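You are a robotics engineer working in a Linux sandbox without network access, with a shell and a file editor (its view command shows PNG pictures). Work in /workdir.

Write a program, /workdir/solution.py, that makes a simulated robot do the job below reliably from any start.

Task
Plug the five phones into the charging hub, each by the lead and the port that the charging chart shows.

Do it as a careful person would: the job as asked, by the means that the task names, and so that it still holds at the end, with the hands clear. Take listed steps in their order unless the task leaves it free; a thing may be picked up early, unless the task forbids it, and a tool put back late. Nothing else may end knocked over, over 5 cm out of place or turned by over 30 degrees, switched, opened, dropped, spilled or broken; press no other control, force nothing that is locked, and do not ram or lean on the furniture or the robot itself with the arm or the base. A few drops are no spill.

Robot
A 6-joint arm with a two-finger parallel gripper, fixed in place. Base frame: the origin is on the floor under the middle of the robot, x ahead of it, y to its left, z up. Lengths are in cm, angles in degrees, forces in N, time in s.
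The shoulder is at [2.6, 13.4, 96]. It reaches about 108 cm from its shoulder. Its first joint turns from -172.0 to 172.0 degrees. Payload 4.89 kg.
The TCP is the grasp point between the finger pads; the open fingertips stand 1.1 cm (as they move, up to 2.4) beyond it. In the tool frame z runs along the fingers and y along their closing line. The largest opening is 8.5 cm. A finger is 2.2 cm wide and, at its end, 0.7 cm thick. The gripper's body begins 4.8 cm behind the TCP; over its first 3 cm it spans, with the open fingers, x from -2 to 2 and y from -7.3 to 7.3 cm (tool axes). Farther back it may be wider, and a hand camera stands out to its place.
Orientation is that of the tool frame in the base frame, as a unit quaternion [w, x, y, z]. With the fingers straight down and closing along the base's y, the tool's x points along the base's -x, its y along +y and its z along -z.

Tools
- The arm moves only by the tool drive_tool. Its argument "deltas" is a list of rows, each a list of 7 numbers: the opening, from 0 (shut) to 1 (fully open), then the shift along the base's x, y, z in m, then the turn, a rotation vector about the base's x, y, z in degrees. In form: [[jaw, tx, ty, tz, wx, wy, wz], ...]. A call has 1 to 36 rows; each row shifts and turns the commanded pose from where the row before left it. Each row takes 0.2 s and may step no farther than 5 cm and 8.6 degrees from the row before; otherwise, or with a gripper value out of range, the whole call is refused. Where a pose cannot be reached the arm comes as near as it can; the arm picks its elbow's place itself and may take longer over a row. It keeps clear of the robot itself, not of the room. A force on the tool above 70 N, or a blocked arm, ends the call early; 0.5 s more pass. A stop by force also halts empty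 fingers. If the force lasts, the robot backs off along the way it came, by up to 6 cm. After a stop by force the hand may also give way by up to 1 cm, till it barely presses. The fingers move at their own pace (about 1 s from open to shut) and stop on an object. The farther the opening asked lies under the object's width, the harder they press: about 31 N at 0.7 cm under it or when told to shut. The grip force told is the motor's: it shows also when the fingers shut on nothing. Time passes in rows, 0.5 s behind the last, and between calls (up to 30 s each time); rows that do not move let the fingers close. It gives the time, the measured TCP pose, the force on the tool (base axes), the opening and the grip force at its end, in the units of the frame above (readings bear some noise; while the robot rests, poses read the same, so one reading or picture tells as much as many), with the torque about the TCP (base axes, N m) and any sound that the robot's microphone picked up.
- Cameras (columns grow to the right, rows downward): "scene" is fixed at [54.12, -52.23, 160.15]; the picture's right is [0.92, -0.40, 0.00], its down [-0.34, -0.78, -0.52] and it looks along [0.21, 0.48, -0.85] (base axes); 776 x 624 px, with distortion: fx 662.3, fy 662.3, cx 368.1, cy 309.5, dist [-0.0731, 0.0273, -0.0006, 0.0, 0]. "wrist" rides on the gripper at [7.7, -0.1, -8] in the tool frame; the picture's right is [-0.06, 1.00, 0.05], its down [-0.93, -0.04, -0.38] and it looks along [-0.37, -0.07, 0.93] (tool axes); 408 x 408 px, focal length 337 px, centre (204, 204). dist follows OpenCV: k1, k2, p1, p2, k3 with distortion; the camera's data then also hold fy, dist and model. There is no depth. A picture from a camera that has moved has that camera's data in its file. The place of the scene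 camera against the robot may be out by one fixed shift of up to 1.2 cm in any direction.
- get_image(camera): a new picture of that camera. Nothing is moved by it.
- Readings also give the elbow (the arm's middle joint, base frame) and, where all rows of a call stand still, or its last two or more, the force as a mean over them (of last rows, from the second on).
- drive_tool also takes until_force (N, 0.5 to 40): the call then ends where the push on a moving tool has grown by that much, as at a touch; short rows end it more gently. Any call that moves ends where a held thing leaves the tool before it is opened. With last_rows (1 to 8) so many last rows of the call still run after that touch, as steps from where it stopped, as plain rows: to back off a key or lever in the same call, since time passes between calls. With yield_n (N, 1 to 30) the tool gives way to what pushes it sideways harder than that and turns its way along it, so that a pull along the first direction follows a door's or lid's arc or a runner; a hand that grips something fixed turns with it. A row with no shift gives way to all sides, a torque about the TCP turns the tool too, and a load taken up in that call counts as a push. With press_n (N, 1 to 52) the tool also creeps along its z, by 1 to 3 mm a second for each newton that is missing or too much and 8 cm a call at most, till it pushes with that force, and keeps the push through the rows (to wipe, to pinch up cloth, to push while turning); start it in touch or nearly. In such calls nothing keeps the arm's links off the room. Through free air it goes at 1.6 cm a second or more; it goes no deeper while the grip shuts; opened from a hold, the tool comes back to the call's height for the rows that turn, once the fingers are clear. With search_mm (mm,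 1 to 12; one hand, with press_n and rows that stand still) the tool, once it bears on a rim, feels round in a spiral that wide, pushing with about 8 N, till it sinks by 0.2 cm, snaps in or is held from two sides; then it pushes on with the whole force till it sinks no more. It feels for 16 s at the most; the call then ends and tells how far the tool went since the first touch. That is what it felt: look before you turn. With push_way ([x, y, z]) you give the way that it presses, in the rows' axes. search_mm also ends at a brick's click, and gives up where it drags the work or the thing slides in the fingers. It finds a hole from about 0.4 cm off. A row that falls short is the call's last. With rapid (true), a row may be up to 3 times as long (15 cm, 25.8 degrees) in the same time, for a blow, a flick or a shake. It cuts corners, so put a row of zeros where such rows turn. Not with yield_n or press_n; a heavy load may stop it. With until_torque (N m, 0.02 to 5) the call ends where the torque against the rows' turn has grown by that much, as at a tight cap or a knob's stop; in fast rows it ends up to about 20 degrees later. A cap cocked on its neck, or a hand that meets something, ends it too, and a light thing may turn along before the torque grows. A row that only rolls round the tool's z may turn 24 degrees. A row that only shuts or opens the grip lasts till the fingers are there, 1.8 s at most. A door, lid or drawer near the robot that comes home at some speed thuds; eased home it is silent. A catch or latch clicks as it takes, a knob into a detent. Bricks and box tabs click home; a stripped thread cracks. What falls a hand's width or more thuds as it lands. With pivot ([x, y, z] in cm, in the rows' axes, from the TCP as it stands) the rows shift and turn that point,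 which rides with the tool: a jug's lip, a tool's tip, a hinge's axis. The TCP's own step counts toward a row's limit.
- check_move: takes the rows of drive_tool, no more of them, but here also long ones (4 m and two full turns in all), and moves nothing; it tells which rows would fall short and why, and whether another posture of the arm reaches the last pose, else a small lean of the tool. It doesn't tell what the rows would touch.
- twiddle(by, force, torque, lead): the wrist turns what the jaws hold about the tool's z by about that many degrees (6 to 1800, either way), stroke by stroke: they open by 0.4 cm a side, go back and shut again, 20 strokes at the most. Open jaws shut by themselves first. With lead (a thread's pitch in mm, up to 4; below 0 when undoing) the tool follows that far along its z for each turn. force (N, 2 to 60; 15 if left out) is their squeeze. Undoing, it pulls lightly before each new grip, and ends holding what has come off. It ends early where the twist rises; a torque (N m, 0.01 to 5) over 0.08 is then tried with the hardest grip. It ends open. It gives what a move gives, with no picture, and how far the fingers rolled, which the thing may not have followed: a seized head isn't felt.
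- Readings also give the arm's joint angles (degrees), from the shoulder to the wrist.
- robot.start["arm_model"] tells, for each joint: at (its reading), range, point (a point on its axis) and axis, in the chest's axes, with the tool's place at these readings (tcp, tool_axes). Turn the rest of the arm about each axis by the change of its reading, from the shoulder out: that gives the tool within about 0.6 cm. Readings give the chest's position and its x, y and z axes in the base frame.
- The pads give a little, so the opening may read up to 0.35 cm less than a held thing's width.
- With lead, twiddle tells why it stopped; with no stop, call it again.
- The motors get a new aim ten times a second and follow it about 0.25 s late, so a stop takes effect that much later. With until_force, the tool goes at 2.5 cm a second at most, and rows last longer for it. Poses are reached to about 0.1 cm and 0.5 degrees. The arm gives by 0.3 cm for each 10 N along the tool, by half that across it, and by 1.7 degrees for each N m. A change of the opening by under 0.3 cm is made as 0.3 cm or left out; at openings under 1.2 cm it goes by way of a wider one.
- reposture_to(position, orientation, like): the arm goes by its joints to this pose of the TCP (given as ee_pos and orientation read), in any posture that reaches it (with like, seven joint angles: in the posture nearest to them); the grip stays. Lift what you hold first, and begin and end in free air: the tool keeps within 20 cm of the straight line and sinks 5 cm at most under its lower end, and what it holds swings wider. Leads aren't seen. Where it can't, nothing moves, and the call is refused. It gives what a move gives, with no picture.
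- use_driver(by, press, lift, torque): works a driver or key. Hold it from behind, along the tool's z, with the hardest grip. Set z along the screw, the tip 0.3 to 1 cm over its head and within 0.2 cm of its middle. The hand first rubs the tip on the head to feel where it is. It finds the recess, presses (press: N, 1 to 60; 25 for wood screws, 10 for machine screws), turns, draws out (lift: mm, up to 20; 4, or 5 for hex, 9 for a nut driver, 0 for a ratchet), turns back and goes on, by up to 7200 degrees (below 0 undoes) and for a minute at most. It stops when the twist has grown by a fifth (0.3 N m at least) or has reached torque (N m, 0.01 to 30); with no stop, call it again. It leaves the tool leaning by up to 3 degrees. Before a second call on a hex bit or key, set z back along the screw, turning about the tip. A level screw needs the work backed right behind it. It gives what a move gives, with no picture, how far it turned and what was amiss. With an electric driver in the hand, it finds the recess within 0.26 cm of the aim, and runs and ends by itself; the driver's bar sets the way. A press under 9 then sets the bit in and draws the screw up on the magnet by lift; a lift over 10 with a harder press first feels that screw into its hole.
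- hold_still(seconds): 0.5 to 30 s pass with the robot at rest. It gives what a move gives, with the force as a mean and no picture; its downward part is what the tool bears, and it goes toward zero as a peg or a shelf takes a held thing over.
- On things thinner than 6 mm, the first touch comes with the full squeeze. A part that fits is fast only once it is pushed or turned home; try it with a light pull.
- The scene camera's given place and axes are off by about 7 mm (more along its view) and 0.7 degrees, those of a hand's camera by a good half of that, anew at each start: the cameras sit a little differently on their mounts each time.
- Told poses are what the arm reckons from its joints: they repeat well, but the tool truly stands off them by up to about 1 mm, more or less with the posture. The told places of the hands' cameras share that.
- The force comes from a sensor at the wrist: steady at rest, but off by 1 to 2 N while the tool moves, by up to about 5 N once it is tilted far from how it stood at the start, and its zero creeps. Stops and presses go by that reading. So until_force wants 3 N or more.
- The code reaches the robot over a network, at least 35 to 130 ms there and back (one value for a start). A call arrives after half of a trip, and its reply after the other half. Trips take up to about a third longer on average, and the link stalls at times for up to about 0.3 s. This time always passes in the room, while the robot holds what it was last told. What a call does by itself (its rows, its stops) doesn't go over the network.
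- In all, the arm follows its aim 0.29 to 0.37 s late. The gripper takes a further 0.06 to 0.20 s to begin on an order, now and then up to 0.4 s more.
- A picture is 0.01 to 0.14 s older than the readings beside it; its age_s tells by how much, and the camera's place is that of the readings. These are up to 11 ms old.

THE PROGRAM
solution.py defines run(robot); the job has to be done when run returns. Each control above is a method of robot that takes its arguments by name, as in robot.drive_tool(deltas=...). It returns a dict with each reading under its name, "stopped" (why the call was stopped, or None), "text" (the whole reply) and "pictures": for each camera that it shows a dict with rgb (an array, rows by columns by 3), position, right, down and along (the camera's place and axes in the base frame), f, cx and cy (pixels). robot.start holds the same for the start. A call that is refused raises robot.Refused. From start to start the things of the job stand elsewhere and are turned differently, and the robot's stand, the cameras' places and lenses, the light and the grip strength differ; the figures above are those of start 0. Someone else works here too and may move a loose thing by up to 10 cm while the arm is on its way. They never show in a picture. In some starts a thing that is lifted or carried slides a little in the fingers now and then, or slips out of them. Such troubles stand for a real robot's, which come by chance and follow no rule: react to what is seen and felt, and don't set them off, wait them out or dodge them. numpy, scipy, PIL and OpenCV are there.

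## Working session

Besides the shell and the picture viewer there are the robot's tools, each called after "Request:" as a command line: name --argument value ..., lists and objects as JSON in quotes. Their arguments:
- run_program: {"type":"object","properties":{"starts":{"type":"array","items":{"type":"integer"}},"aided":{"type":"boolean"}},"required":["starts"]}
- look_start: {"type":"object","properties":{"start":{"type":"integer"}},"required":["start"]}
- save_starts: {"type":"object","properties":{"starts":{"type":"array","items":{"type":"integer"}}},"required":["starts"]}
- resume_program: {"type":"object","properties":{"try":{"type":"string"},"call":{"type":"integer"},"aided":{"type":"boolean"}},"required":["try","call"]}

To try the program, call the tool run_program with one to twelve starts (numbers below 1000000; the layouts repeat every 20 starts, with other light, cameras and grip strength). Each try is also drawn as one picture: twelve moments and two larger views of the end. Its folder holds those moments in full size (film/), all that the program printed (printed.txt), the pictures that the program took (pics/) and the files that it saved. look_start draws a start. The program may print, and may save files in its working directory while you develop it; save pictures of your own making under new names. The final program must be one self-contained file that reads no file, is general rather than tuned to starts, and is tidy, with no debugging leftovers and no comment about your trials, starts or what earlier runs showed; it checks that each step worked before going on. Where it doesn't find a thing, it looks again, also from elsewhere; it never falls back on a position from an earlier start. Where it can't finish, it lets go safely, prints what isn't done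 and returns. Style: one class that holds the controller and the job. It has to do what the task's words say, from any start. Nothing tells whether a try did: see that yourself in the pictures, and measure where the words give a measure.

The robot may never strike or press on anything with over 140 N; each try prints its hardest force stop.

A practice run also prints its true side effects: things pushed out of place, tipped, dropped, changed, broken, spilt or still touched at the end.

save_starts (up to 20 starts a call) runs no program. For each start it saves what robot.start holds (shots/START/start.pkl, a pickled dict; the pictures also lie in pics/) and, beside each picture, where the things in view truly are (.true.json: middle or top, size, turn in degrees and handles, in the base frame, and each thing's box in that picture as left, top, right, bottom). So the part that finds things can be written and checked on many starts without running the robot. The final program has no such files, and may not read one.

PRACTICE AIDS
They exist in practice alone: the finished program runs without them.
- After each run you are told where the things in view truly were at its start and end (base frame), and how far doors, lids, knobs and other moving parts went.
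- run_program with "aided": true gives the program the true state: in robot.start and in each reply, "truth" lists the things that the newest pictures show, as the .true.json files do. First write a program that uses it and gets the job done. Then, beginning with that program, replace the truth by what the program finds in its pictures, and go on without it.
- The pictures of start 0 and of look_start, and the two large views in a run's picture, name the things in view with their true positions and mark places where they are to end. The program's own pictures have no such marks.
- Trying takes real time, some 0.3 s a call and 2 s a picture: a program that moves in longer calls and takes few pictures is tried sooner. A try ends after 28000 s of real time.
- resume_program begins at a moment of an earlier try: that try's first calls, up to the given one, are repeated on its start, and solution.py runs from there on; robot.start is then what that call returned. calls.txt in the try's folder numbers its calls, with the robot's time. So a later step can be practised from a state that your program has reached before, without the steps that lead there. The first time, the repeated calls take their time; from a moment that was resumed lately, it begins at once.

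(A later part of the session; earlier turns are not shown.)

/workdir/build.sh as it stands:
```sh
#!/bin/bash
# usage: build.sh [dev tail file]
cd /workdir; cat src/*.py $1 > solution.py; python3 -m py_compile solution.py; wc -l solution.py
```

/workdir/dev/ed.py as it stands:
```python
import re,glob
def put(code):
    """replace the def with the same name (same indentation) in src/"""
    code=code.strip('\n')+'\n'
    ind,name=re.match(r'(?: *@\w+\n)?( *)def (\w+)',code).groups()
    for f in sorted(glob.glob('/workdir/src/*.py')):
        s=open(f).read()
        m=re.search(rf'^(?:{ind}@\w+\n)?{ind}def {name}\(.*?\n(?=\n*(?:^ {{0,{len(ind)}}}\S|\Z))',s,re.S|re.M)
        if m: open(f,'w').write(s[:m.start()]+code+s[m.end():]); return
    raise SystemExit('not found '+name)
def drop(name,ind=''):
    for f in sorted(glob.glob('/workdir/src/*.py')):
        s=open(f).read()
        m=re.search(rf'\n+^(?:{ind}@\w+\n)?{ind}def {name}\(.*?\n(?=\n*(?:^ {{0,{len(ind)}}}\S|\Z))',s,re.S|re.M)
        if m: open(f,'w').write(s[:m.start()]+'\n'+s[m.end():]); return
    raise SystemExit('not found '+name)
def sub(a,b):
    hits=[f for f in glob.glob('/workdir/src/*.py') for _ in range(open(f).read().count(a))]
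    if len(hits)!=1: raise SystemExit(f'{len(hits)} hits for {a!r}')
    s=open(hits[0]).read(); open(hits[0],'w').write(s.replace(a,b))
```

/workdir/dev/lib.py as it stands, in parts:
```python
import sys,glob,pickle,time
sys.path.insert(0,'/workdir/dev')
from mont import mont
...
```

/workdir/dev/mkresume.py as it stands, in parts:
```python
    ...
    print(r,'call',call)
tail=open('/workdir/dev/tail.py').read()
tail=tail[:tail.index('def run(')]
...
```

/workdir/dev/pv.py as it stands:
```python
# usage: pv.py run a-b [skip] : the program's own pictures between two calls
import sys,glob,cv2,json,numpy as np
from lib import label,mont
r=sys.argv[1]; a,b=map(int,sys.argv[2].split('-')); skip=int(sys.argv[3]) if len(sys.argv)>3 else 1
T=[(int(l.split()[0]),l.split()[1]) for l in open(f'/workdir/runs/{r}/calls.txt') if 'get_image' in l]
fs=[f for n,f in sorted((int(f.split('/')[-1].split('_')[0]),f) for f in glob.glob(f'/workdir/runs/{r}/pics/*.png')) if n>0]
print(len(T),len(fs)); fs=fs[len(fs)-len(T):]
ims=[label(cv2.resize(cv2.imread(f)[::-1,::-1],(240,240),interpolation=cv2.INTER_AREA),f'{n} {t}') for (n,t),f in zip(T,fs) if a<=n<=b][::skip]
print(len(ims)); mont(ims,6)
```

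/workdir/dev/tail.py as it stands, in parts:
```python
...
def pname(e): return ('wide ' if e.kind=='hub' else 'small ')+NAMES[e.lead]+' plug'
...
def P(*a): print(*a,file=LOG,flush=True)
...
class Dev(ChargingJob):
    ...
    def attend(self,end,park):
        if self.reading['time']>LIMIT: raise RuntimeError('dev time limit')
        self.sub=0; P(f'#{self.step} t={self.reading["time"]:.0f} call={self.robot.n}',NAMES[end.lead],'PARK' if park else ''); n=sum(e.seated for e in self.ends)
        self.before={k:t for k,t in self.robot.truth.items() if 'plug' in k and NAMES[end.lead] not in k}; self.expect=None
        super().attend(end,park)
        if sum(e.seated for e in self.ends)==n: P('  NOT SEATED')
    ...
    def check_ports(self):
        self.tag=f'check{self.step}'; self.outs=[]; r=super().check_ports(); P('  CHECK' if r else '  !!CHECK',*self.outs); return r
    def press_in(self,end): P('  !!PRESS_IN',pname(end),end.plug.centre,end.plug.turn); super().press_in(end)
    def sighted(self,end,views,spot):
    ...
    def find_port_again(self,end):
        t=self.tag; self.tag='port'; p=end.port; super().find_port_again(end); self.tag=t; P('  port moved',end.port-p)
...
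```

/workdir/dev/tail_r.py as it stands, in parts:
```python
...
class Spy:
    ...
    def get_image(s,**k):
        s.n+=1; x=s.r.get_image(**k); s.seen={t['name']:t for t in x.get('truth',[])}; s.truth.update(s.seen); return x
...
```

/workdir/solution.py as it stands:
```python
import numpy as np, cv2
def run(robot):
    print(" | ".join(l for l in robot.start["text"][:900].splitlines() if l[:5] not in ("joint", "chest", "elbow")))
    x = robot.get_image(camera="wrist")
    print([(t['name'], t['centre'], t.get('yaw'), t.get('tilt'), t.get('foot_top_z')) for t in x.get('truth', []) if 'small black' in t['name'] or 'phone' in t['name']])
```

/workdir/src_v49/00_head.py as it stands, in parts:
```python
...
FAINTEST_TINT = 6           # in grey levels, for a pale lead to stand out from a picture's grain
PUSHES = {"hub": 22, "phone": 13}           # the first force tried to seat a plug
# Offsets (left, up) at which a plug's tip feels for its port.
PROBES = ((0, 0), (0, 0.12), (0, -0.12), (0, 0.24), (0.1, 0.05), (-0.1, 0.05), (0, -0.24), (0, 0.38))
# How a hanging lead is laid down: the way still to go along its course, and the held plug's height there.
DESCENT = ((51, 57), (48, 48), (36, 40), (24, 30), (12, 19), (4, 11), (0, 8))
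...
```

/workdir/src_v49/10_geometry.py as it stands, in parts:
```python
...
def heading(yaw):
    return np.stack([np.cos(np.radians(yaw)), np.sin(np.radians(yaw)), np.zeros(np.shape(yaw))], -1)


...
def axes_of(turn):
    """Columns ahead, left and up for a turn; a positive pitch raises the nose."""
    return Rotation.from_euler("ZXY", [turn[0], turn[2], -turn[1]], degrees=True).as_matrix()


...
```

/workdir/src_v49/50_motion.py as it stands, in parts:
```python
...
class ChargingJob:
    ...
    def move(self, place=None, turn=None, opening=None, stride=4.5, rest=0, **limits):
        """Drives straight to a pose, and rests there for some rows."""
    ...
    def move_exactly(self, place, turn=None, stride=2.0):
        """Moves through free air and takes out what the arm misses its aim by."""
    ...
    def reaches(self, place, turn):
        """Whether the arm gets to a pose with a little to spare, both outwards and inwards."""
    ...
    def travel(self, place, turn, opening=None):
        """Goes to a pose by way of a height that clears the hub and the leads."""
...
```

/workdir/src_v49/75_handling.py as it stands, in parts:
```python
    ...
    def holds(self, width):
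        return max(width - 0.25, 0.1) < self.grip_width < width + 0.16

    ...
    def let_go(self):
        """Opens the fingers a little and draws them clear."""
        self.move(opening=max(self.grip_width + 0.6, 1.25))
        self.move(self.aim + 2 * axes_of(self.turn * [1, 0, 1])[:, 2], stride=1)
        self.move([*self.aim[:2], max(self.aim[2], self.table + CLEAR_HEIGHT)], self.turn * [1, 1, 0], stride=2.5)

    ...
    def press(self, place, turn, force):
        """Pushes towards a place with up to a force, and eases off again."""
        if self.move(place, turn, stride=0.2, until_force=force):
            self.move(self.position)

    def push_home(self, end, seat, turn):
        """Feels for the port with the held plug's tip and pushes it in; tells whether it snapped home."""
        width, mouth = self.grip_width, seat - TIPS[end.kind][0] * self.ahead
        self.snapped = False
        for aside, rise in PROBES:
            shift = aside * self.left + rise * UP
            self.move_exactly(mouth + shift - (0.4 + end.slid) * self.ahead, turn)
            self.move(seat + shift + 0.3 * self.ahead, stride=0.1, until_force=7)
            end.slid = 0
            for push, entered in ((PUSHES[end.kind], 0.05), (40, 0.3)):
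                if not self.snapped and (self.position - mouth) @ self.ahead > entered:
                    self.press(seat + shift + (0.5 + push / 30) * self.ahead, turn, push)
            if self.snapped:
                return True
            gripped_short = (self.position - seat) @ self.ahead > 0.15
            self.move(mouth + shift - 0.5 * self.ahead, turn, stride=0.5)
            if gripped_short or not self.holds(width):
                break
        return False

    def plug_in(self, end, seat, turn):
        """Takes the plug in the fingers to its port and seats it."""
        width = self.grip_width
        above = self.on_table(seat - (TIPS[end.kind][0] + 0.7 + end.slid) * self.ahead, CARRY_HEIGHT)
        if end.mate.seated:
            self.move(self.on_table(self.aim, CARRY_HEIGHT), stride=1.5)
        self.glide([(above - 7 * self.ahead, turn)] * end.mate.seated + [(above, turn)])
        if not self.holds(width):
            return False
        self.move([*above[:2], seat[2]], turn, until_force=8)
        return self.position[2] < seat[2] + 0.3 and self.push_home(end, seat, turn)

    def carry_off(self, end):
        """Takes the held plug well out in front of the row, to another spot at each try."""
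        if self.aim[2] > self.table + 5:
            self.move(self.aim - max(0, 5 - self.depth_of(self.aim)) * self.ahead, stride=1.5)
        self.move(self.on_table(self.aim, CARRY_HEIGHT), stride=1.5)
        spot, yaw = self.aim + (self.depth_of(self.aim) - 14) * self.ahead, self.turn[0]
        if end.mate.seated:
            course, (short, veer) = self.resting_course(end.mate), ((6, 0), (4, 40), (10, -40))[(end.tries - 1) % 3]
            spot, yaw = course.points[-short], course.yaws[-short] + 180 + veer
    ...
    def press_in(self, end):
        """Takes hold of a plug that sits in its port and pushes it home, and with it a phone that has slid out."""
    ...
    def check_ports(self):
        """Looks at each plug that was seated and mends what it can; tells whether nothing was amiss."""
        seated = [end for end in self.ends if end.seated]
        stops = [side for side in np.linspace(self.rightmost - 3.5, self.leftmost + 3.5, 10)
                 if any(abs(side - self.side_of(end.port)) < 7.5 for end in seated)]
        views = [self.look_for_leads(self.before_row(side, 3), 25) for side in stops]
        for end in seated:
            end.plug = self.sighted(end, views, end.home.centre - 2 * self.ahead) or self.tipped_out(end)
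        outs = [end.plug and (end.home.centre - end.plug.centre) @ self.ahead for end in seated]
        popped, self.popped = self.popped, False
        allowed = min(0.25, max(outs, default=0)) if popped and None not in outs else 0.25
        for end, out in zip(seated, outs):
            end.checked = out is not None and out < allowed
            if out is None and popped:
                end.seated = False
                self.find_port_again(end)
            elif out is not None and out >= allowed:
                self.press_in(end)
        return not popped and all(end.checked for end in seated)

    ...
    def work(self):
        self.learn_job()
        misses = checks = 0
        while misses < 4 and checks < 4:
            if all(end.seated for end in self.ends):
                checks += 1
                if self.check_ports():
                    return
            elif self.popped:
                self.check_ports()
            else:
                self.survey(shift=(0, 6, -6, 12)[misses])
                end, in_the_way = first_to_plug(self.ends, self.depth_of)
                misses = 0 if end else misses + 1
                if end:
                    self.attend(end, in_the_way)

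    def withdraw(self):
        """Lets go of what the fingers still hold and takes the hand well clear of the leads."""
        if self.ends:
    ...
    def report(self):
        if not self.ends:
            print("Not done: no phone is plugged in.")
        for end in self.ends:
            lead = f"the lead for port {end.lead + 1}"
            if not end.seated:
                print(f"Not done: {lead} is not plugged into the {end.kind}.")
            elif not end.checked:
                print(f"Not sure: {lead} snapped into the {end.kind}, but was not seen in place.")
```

```bash
cd /workdir && grep -H -A3 -E '^      40 .*None' runs/0{15,23,26,38,40}_*/log.txt | cut -c6-120 | head -30; cat > dev/tail_x.py <<'EOF'

np.set_printoptions(precision=2, suppress=True, linewidth=200)
def run(robot):
    j=ChargingJob(robot); j.opening=0
    A=robot.start['time']<400
    yaw,name,home,table=(-2.7,'small green',np.array([77.35,11.13,77.1]),72.55) if A else (6.85,'small black',np.array([83.0,27.0,77.05]),72.88)
    j.yaw,j.ahead,j.left,j.table=yaw,heading(yaw),heading(yaw+90),table
    def T(tag):
        x=robot.get_image(camera='wrist'); print(tag,j.position,j.force,j.grip_width,j.snapped,[(t['centre'],t.get('yaw'),t.get('tilt'),t.get('foot_top_z')) for t in x['truth'] if name in t['name'] or 'phone' in t['name']])
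    T('start'); p,t=j.aim,j.turn
    for s in (1,-1):
        r=j.move(p+s*1.2*j.left,stride=.15,until_force=4); print('side',s,r,(j.position-p)@j.left); T('  '); j.move(p,t,stride=.3)
    j.press(p+2*j.ahead,t,7); T('back'); j.let_go(); T('free')
    end=Record(kind='phone',home=Record(centre=home,turn=np.array([yaw,0,0])),plug=Record(centre=home-.3*j.ahead))
    j.press_in(end); T('pressed')
EOF
./build.sh dev/tail_x.py
```

```text
015_start26/log.txt:      40 [ 0.47 -0.02 -0.01] [-5.7, -0.2, 0.4] None w 1.67
015_start26/log.txt-      7 [ 0.23  0.02 -0.01] [-3.6, -0.8, -2.2] None w 1.67
015_start26/log.txt-      22 [ 0.45 -0.02 -0.  ] [-2.0, -1.2, -1.1] None w 1.67
015_start26/log.txt:      40 [ 0.45 -0.01 -0.  ] [-4.6, 0.7, -0.7] None w 1.67
015_start26/log.txt-      7 [ 0.12  0.   -0.04] [0.4, -1.1, 2.2] None w 1.67
015_start26/log.txt-      22 [ 0.46 -0.04 -0.01] [-0.1, -0.3, 2.5] None w 1.67
015_start26/log.txt:      40 [ 0.46 -0.04 -0.02] [-6.7, -0.2, 3.1] None w 1.67
015_start26/log.txt-      7 [0.13 0.02 0.28] [-0.8, -0.3, 0.1] None w 1.67
015_start26/log.txt-      22 [0.14 0.01 0.28] [-1.3, -0.4, -1.3] None w 1.67
015_start26/log.txt:      40 [ 0.44 -0.    0.05] [-2.6, -0.1, -1.5] None w 1.67
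015_start26/log.txt-      7 [0.3  0.11 0.05] [-0.3, -0.8, -0.5] None w 1.67
015_start26/log.txt-      22 [ 0.45  0.1  -0.02] [-0.2, -1.0, -1.0] None w 1.67
015_start26/log.txt:      40 [ 0.45  0.1  -0.01] [-4.2, 0.1, 0.1] None w 1.67
015_start26/log.txt-      7 [ 0.37 -0.06  0.05] [-0.5, -1.0, 0.3] None w 1.67
015_start26/log.txt-      22 [ 0.44 -0.1  -0.01] [-0.3, -0.6, -1.2] None w 1.67
015_start26/log.txt:      40 [ 0.45 -0.09 -0.01] [-3.6, 0.7, 0.4] None w 1.67
015_start26/log.txt-      7 [ 0.32  0.06 -0.25] [-0.6, -1.1, -0.5] None w 1.67
015_start26/log.txt-      22 [ 0.45  0.02 -0.24] [-1.4, -0.6, -0.2] None w 1.67
015_start26/log.txt:      40 [ 0.45  0.02 -0.24] [-4.7, 0.6, 1.9] None w 1.67
015_start26/log.txt-      7 [ 0.34 -0.09  0.37] [0.0, -1.1, 0.3] None w 1.67
015_start26/log.txt-      22 [ 0.43 -0.07  0.34] [-0.8, -0.3, -0.6] None w 1.67
015_start26/log.txt:      40 [ 0.45 -0.07  0.35] [-5.0, 1.6, 2.3] None w 1.67
015_start26/log.txt-  !!  after -95.0 [-1.06 -0.03 -2.07] 97 to home [-2.64 -0.04  0.26]
015_start26/log.txt-  MOVE False 569 [64.72, -9.37, 76.14] [0.3, -0.8, 1.0] None row 10: the force on the tool chan
015_start26/log.txt-  port moved [0. 0. 0.]

023_start105/log.txt:      40 [ 0.55 -0.05 -0.15] [-4.5, -0.1, 3.2] None w 1.68
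023_start105/log.txt-  !!  after -93.0 [-0.79  0.06 -2.  ] 110 to home [-2.49  0.1  -0.58]
023_start105/log.txt-  MOVE False 749 [72.97, 1.76, 76.04] [-0.9, -1.3, 0.9] None row 10: the force on the tool cha
023_start105/log.txt-  port moved [0. 0. 0.]
1545 solution.py
```

Request:
resume_program --try "050_start8032" --call 416 --aided true

```text
start 8032: the program crashed; ended at 538 s after 0 calls; force stops 0; side effects: charge lead black c is still touched; picture: runs/056_start8032/film.png
truly, at the start (base frame, cm): red lead middle [62.2, 11.8, 73.3]; wide red plug middle [74.7, 9.2, 73.3], turned -153.0 degrees; small red plug middle [72.0, 7.5, 73.3], turned -89.0 degrees; green lead middle [61.4, 19.8, 73.2]; wide green plug middle [75.3, 26.7, 73.3], turned -77.0 degrees; small green plug middle [71.7, 18.5, 73.3], turned -75.0 degrees; grey lead middle [74.1, -16.4, 73.1]; wide grey plug middle [85.6, -20.4, 73.3], turned -149.0 degrees; small grey plug middle [84.4, -24.1, 73.3], turned -105.0 degrees; black lead middle [73.8, -5.4, 73.1]; wide black plug middle [84.6, -7.3, 73.3], turned -145.0 degrees; small black plug middle [85.9, -12.2, 73.3], turned -110.0 degrees; orange lead middle [65.8, 34.2, 73.1]; wide orange plug middle [76.5, 36.5, 73.3], turned -102.0 degrees; small orange plug middle [79.8, 34.1, 73.3], turned -73.0 degrees
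truly, at the end (base frame, cm): red lead middle [73.6, 6.4, 74.9]; wide red plug middle [83.3, 19.6, 77.1], turned -83.0 degrees; small red plug middle [86.4, -1.8, 77.0], turned -83.0 degrees; green lead middle [66.9, 25.3, 75.0]; wide green plug middle [75.4, 42.8, 74.0], turned 165.0 degrees; small green plug middle [59.6, 8.2, 73.5], turned 170.0 degrees; grey lead middle [74.1, -16.4, 73.1]; wide grey plug middle [85.6, -20.5, 73.3], turned -149.0 degrees; small grey plug middle [84.4, -24.1, 73.3], turned -107.0 degrees; black lead middle [66.5, 14.8, 73.8]; wide black plug middle [63.8, -6.1, 73.3], turned 11.0 degrees; small black plug middle [81.5, 26.7, 77.1], turned 97.0 degrees; orange lead middle [65.8, 34.2, 73.1]; wide orange plug middle [76.5, 36.5, 73.3], turned -102.0 degrees; small orange plug middle [79.8, 34.1, 73.3], turned -73.0 degrees; yellow phone middle [90.4, 27.8, 77.1], turned -83.0 degrees
Traceback (most recent call last):
  File "solution.py", line 1534, in run
    j=ChargingJob(robot); j.opening=0
  File "solution.py", line 684, in __init__
    self.eye = self.as_seen_from_hand(self.make_view(robot.start["pictures"]["wrist"]))
                                                     ~~~~~~~~~~~~~~~~~~~~~~~^^^^^^^^^
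KeyError: 'wrist'
```

Request:
resume_program --try "050_start8014" --call 261 --aided true

```text
start 8014: the program crashed; ended at 343 s after 0 calls; force stops 0; side effects: charge lead green c is still touched; picture: runs/057_start8014/film.png
truly, at the start (base frame, cm): red lead middle [54.1, -6.6, 72.9]; wide red plug middle [66.7, -10.4, 73.0], turned -140.0 degrees; small red plug middle [60.2, -19.1, 73.0], turned -110.0 degrees; green lead middle [61.7, 1.5, 72.8]; wide green plug middle [75.7, -0.3, 73.0], turned -126.0 degrees; small green plug middle [70.0, 0.5, 73.0], turned -48.0 degrees; grey lead middle [45.3, -28.5, 72.7]; wide grey plug middle [55.8, -23.7, 73.0], turned -129.0 degrees; small grey plug middle [58.9, -35.0, 73.0], turned -99.0 degrees; black lead middle [60.6, -34.2, 72.8]; wide black plug middle [71.6, -26.9, 73.0], turned -71.0 degrees; small black plug middle [73.7, -33.2, 73.0], turned -71.0 degrees; orange lead middle [50.2, 2.6, 72.9]; wide orange plug middle [62.4, 11.1, 73.0], turned -50.0 degrees; small orange plug middle [61.9, 1.9, 73.0], turned -76.0 degrees; purple phone middle [85.0, -26.1, 77.1], turned -93.0 degrees
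truly, at the end (base frame, cm): red lead middle [54.0, -6.7, 72.8]; wide red plug middle [66.8, -10.5, 73.0], turned -136.0 degrees; small red plug middle [60.2, -19.1, 73.0], turned -111.0 degrees; green lead middle [65.5, 2.4, 75.9]; wide green plug middle [76.7, -8.4, 76.7], turned -93.0 degrees; small green plug middle [75.5, 11.2, 77.1], turned 87.0 degrees; grey lead middle [45.3, -28.5, 72.7]; wide grey plug middle [55.8, -23.7, 73.0], turned -129.0 degrees; small grey plug middle [58.9, -35.0, 73.0], turned -99.0 degrees; black lead middle [60.6, -34.2, 72.8]; wide black plug middle [71.6, -26.9, 73.0], turned -71.0 degrees; small black plug middle [73.7, -33.2, 73.0], turned -71.0 degrees; orange lead middle [54.7, 10.5, 73.0]; wide orange plug middle [71.7, 20.1, 73.2], turned -82.0 degrees; small orange plug middle [49.8, -9.6, 73.3], turned 167.0 degrees; pink phone middle [85.3, 10.8, 77.1], turned -92.0 degrees
Traceback (most recent call last):
  File "solution.py", line 1534, in run
    j=ChargingJob(robot); j.opening=0
  File "solution.py", line 684, in __init__
    self.eye = self.as_seen_from_hand(self.make_view(robot.start["pictures"]["wrist"]))
                                                     ~~~~~~~~~~~~~~~~~~~~~~~^^^^^^^^^
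KeyError: 'wrist'
```

```bash
cd /workdir && sed -i "s/    j=ChargingJob(robot); j.opening=0/    robot.start['pictures']=robot.get_image(camera='wrist')['pictures']; j=ChargingJob(robot); j.opening=0/" dev/tail_x.py && ./build.sh dev/tail_x.py
```

```text
1545 solution.py
```

Request:
resume_program --try "050_start8032" --call 416 --aided true

```text
start 8032: the program ran to its end; ended at 561 s after 25 calls; force stops 0; side effects: none; picture: runs/058_start8032/film.png
truly, at the start (base frame, cm): red lead middle [62.2, 11.8, 73.3]; wide red plug middle [74.7, 9.2, 73.3], turned -153.0 degrees; small red plug middle [72.0, 7.5, 73.3], turned -89.0 degrees; green lead middle [61.4, 19.8, 73.2]; wide green plug middle [75.3, 26.7, 73.3], turned -77.0 degrees; small green plug middle [71.7, 18.5, 73.3], turned -75.0 degrees; grey lead middle [74.1, -16.4, 73.1]; wide grey plug middle [85.6, -20.4, 73.3], turned -149.0 degrees; small grey plug middle [84.4, -24.1, 73.3], turned -105.0 degrees; black lead middle [73.8, -5.4, 73.1]; wide black plug middle [84.6, -7.3, 73.3], turned -145.0 degrees; small black plug middle [85.9, -12.2, 73.3], turned -110.0 degrees; orange lead middle [65.8, 34.2, 73.1]; wide orange plug middle [76.5, 36.5, 73.3], turned -102.0 degrees; small orange plug middle [79.8, 34.1, 73.3], turned -73.0 degrees
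truly, at the end (base frame, cm): red lead middle [73.6, 6.4, 74.9]; wide red plug middle [83.3, 19.6, 77.1], turned -83.0 degrees; small red plug middle [86.4, -1.8, 77.0], turned -83.0 degrees; green lead middle [66.9, 25.3, 75.0]; wide green plug middle [75.4, 42.8, 74.0], turned 165.0 degrees; small green plug middle [59.6, 8.2, 73.5], turned 170.0 degrees; grey lead middle [74.1, -16.4, 73.1]; wide grey plug middle [85.6, -20.5, 73.3], turned -149.0 degrees; small grey plug middle [84.4, -24.1, 73.3], turned -107.0 degrees; black lead middle [67.3, 14.9, 73.9]; wide black plug middle [63.8, -6.1, 73.3], turned 10.0 degrees; small black plug middle [83.0, 27.0, 77.1], turned 97.0 degrees; orange lead middle [65.8, 34.2, 73.1]; wide orange plug middle [76.5, 36.5, 73.3], turned -102.0 degrees; small orange plug middle [79.8, 34.1, 73.3], turned -73.0 degrees; yellow phone middle [91.5, 28.0, 77.1], turned -83.0 degrees
start [81.83 26.76 79.26] [2.  0.7 3.3] 1.19 False [([81.5, 26.7, 77.1], 97.0, 87, [76.7, 77.6]), ([90.4, 27.8, 77.1], -83.0, 0, [76.4, 77.8])]
side 1 False 0.11359863418541721
   [81.71 26.86 79.26] [-0.5 -0.3  2.5] 1.19 False [([81.4, 26.8, 77.1], 97.0, 87, [76.7, 77.6]), ([90.2, 27.8, 77.1], -84.0, 0, [76.4, 77.7])]
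side -1 False -0.07465812628632457
   [81.79 26.68 79.26] [0.  0.6 2.3] 1.19 False [([81.5, 26.7, 77.1], 97.0, 88, [76.7, 77.6]), ([90.3, 27.8, 77.1], -83.0, 0, [76.4, 77.7])]
back [83.   26.94 79.28] [-0.9 -0.1  1.7] 1.19 False [([82.7, 26.9, 77.1], 97.0, 87, [76.7, 77.6]), ([91.5, 28.0, 77.1], -83.0, 0, [76.4, 77.7])]
free [82.93 26.91 84.05] [-0.4  1.4 -1.2] 1.82 False [([82.7, 26.9, 77.1], 97.0, 88, [76.7, 77.6]), ([91.5, 28.0, 77.1], -83.0, 0, [76.4, 77.7])]
pressed [82.74 26.89 84.31] [-0.2  0.9 -0.1] 1.82 True [([83.0, 27.0, 77.1], 97.0, 88, [76.7, 77.6]), ([91.5, 28.0, 77.1], -83.0, 0, [76.4, 77.7])]
```

Request:
resume_program --try "050_start8014" --call 261 --aided true

```text
start 8014: the program ran to its end; ended at 367 s after 25 calls; force stops 0; side effects: none; picture: runs/059_start8014/film.png
truly, at the start (base frame, cm): red lead middle [54.1, -6.6, 72.9]; wide red plug middle [66.7, -10.4, 73.0], turned -140.0 degrees; small red plug middle [60.2, -19.1, 73.0], turned -110.0 degrees; green lead middle [61.7, 1.5, 72.8]; wide green plug middle [75.7, -0.3, 73.0], turned -126.0 degrees; small green plug middle [70.0, 0.5, 73.0], turned -48.0 degrees; grey lead middle [45.3, -28.5, 72.7]; wide grey plug middle [55.8, -23.7, 73.0], turned -129.0 degrees; small grey plug middle [58.9, -35.0, 73.0], turned -99.0 degrees; black lead middle [60.6, -34.2, 72.8]; wide black plug middle [71.6, -26.9, 73.0], turned -71.0 degrees; small black plug middle [73.7, -33.2, 73.0], turned -71.0 degrees; orange lead middle [50.2, 2.6, 72.9]; wide orange plug middle [62.4, 11.1, 73.0], turned -50.0 degrees; small orange plug middle [61.9, 1.9, 73.0], turned -76.0 degrees; purple phone middle [85.0, -26.1, 77.1], turned -93.0 degrees
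truly, at the end (base frame, cm): red lead middle [54.0, -6.7, 72.8]; wide red plug middle [66.8, -10.5, 73.0], turned -136.0 degrees; small red plug middle [60.2, -19.1, 73.0], turned -111.0 degrees; green lead middle [66.3, 2.6, 75.8]; wide green plug middle [76.7, -8.4, 76.7], turned -93.0 degrees; small green plug middle [77.3, 11.2, 77.1], turned 87.0 degrees; grey lead middle [45.3, -28.5, 72.7]; wide grey plug middle [55.8, -23.7, 73.0], turned -129.0 degrees; small grey plug middle [58.9, -35.0, 73.0], turned -99.0 degrees; black lead middle [60.6, -34.2, 72.8]; wide black plug middle [71.6, -26.9, 73.0], turned -71.0 degrees; small black plug middle [73.7, -33.2, 73.0], turned -71.0 degrees; orange lead middle [54.7, 10.5, 73.0]; wide orange plug middle [71.7, 20.1, 73.2], turned -82.0 degrees; small orange plug middle [49.8, -9.6, 73.3], turned 167.0 degrees; pink phone middle [86.7, 10.7, 77.1], turned -93.0 degrees
start [76.16 10.39 79.32] [1.6 0.6 1.6] 1.4 False [([75.5, 11.2, 77.1], 87.0, 91, [76.6, 77.6]), ([85.3, 10.8, 77.1], -92.0, 0, [76.4, 77.8])]
side 1 False 0.17980017749315433
   [76.16 10.57 79.31] [ 1.3 -0.4 -0.7] 1.4 False [([75.5, 11.3, 77.1], 87.0, 91, [76.6, 77.6]), ([85.3, 10.8, 77.1], -93.0, 0, [76.4, 77.8])]
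side -1 False -0.010459963256715485
   [76.15 10.38 79.32] [ 0.4 -0.3 -0.4] 1.4 False [([75.5, 11.2, 77.1], 87.0, 91, [76.6, 77.6]), ([85.3, 10.8, 77.1], -92.0, 0, [76.4, 77.8])]
back [77.58 10.36 79.34] [-0.9  0.9  0. ] 1.4 False [([76.9, 11.1, 77.1], 87.0, 91, [76.6, 77.6]), ([86.7, 10.7, 77.1], -92.0, 0, [76.4, 77.8])]
free [77.64  9.74 83.9 ] [ 0.1  0.  -0.7] 1.95 False [([76.9, 11.1, 77.1], 87.0, 91, [76.6, 77.6]), ([86.7, 10.7, 77.1], -92.0, 0, [76.4, 77.8])]
pressed [77.27 11.07 84.  ] [ 0.3 -0.3 -0.6] 1.93 True [([77.3, 11.2, 77.1], 87.0, 91, [76.6, 77.6]), ([86.7, 10.7, 77.1], -93.0, 0, [76.4, 77.8])]
```

```bash
cd /workdir && cat > /tmp/e.py <<'EOF'
import sys; sys.path.insert(0,'/workdir/dev')
from ed import *
put('''
    def push_home(self, end, seat, turn):
        """Feels for the port with the held plug's tip and pushes it in; tells whether it went home."""
        width, mouth = self.grip_width, seat - TIPS[end.kind][0] * self.ahead
        self.snapped = False
        for aside, rise in PROBES:
            shift = aside * self.left + rise * UP
            self.move_exactly(mouth + shift - (0.4 + end.slid) * self.ahead, turn)
            self.move(seat + shift + 0.3 * self.ahead, stride=0.1, until_force=7)
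            end.slid = 0
            for push, entered in ((PUSHES[end.kind], 0.05), (HARDEST_PUSH, 0.3)):
                if not self.snapped and (self.position - mouth) @ self.ahead > entered:
                    self.press(seat + shift + (0.5 + push / 30) * self.ahead, turn, push)
            if self.snapped:
                return True
            deepest = self.position
            self.move(mouth + shift - 0.5 * self.ahead, turn, stride=0.5)
            if self.stuck(end):
                self.press(deepest + 0.3 * self.ahead, turn, 7)
                return self.push_afresh(end)
            if (deepest - seat) @ self.ahead > 0.15 or not self.holds(width):
                break
        return False

    def stuck(self, end):
        """Whether the plug just drawn back is still in the port, and so keeps the hand from moving sideways.

        The phones lie loose, and follow a plug that sticks in them.
        """
        place, turn = self.aim, self.turn
        free = self.move(place + SIDE_PLAY[end.kind] * self.left, stride=0.12, until_force=4)
        self.move(place, turn)
        return not free

    def push_afresh(self, end):
        """Lets go of a plug that sticks part way in, and pushes it home with a new grip."""
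        self.let_go()
        for force in (PUSHES[end.kind] + 4, 32, HARDEST_PUSH + 8):
            if not (self.snapped or self.press_in(end, end.home.centre - 0.35 * self.ahead, force)):
                return False
        return True
''')
put('''
    def press_in(self, end, centre, force):
        """Takes hold of a plug that sits in its port and pushes it home, and with it a phone that has slid out.

        Tells whether the plug was there.
        """
        _, width, height = BODIES[end.kind]
        out, _, sunk = (end.home.centre - centre) @ axes_of(end.home.turn)
        level = end.home.centre - out * self.ahead
        centre, slope = (centre, np.degrees(np.arctan2(sunk, out + 1.2))) if sunk > 2 else (level, 0)
        pitch = next((pitch for pitch in (0, 7) if self.reaches(end.home.centre + 2 * UP, (self.yaw, pitch, 0))), 15)
        turn, sloped = (self.yaw, pitch, 0), (self.yaw, pitch + slope, 0)
        to_tcp = [-0.3, 0, FINGER_REACH - height / 2 + 0.01 * slope]
        place = centre + axes_of(sloped) @ to_tcp
        self.travel(place + 3 * axes_of(sloped)[:, 2], sloped, width + 0.7)
        if self.move(place, stride=0.3, until_force=4):
            self.move(opening=0)
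        held = self.holds(width)
        if held and self.move(level + axes_of(turn) @ to_tcp, turn, stride=0.3):
            self.press(self.aim + (out + 0.75 + force / 30) * self.ahead, turn, force)
        self.let_go()
        return held
''')
sub("                self.press_in(end)\n","                self.press_in(end, end.plug.centre, PUSHES[end.kind] + 4)\n")
sub('''# the first force tried to seat a plug
''','''# the first force tried to seat a plug
HARDEST_PUSH = 40
SIDE_PLAY = {"hub": 0.35, "phone": 0.7}     # more than a plug in a port can give way sideways
''')
sub('''                if end:
                    self.attend(end, in_the_way)
''','''                if end:
                    self.attend(end, in_the_way)
        self.check_ports()
''')
sub("while misses < 4 and checks < 4:","while misses < 4 and checks < 3:")
sub("snapped into the {end.kind}, but","was pushed into the {end.kind}, but")
EOF
python3 /tmp/e.py && python3 - <<'EOF'
import re
s=open('/workdir/dev/tail.py').read()
s=s.replace("def press_in(self,end): P('  !!PRESS_IN',pname(end),end.plug.centre,end.plug.turn); super().press_in(end)","def press_in(self,end,*a):\n        r=super().press_in(end,*a); P('  !!PRESS_IN',pname(end),*a,r); return r\n    def stuck(self,end):\n        v,self.verbose=self.verbose,None; r=super().stuck(end); self.verbose=v\n        if r: P('  !!STUCK')\n        return r")
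open('/workdir/dev/tail.py','w').write(s)
EOF
./build.sh dev/tail.py; grep -h -E '^      (13|22|40) .*snap' runs/0{15,23,26,38,40}_*/log.txt | awk '{print $1, ($NF>1.5?"hub":"phone")}' | sort | uniq -c; grep -h -E '^      7 .*snap' runs/0{15,23,26,38,40}_*/log.txt | wc -l; tail -3 runs/050_start8023/calls.txt; python3 dev/pv.py 050_start8023 1000-1043
```

```text
1669 solution.py
    284 13 phone
    272 22 hub
     22 40 hub
      5 40 phone
0
1041 1263.2 s drive_tool
1042 1263.2 s get_image
1043 1266.3 s drive_tool
201 201
15
```

View /workdir/my/m.png

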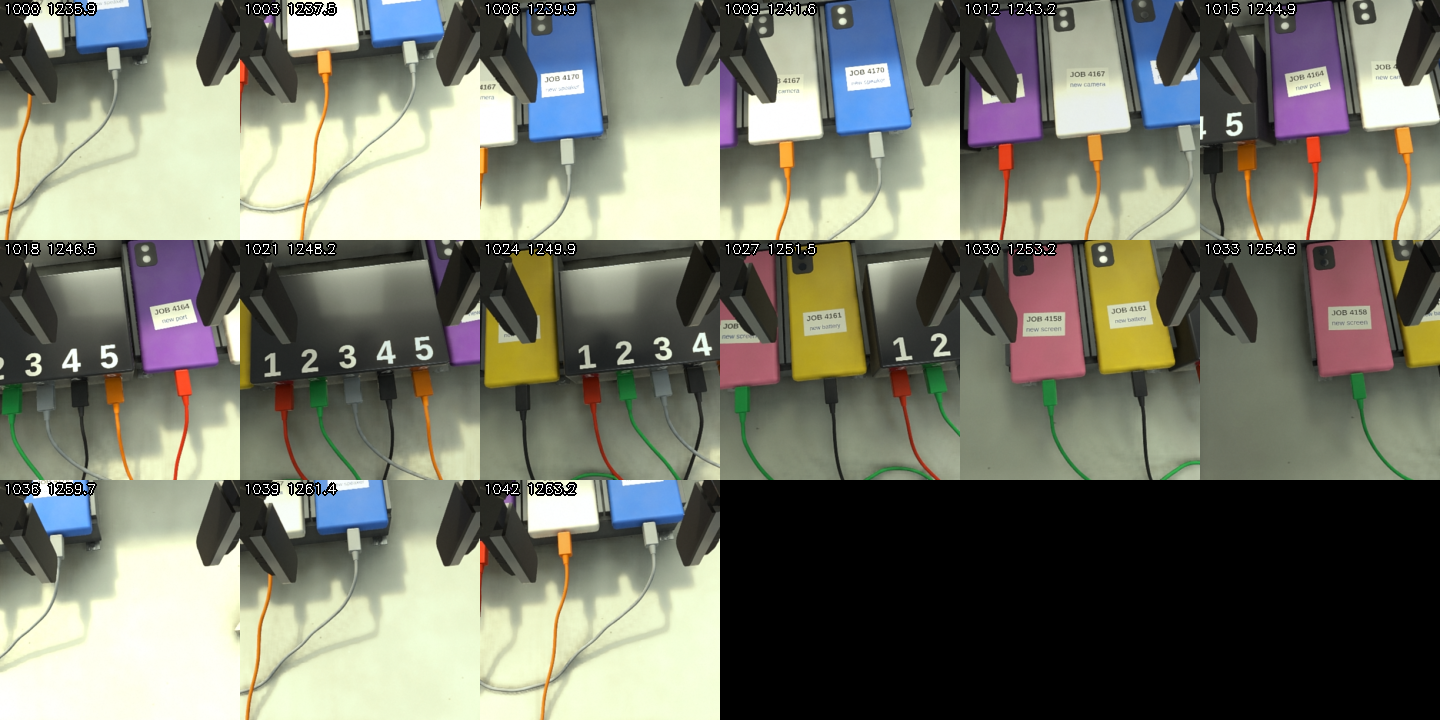

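```bash
cd /workdir && cat > /tmp/e.py <<'EOF'
import sys; sys.path.insert(0,'/workdir/dev')
from ed import *
sub('''            end.checked = out is not None and out < allowed
            if out is None and popped:
                end.seated = False
                self.find_port_again(end)
            elif out is not None and out >= allowed:
                self.press_in(end, end.plug.centre, PUSHES[end.kind] + 4)
''','''            end.checked = out is not None and out < allowed
            if not end.checked and self.press_in(end, (end.plug or end.home).centre, PUSHES[end.kind] + 4):
                end.checked = not end.plug
            elif popped and not end.plug:
                end.seated = False
                self.find_port_again(end)
''')
sub('''        """Looks at each plug that was seated and mends what it can; tells whether nothing was amiss."""''',
'''        """Looks at each seated plug, feels for those it can't see and mends what it can; tells if all was well."""''')
EOF
python3 /tmp/e.py && ./build.sh && awk 'length>120' solution.py; ./build.sh dev/tail.py; cp -r src src_v60
```

```text
1559 solution.py
1669 solution.py
```

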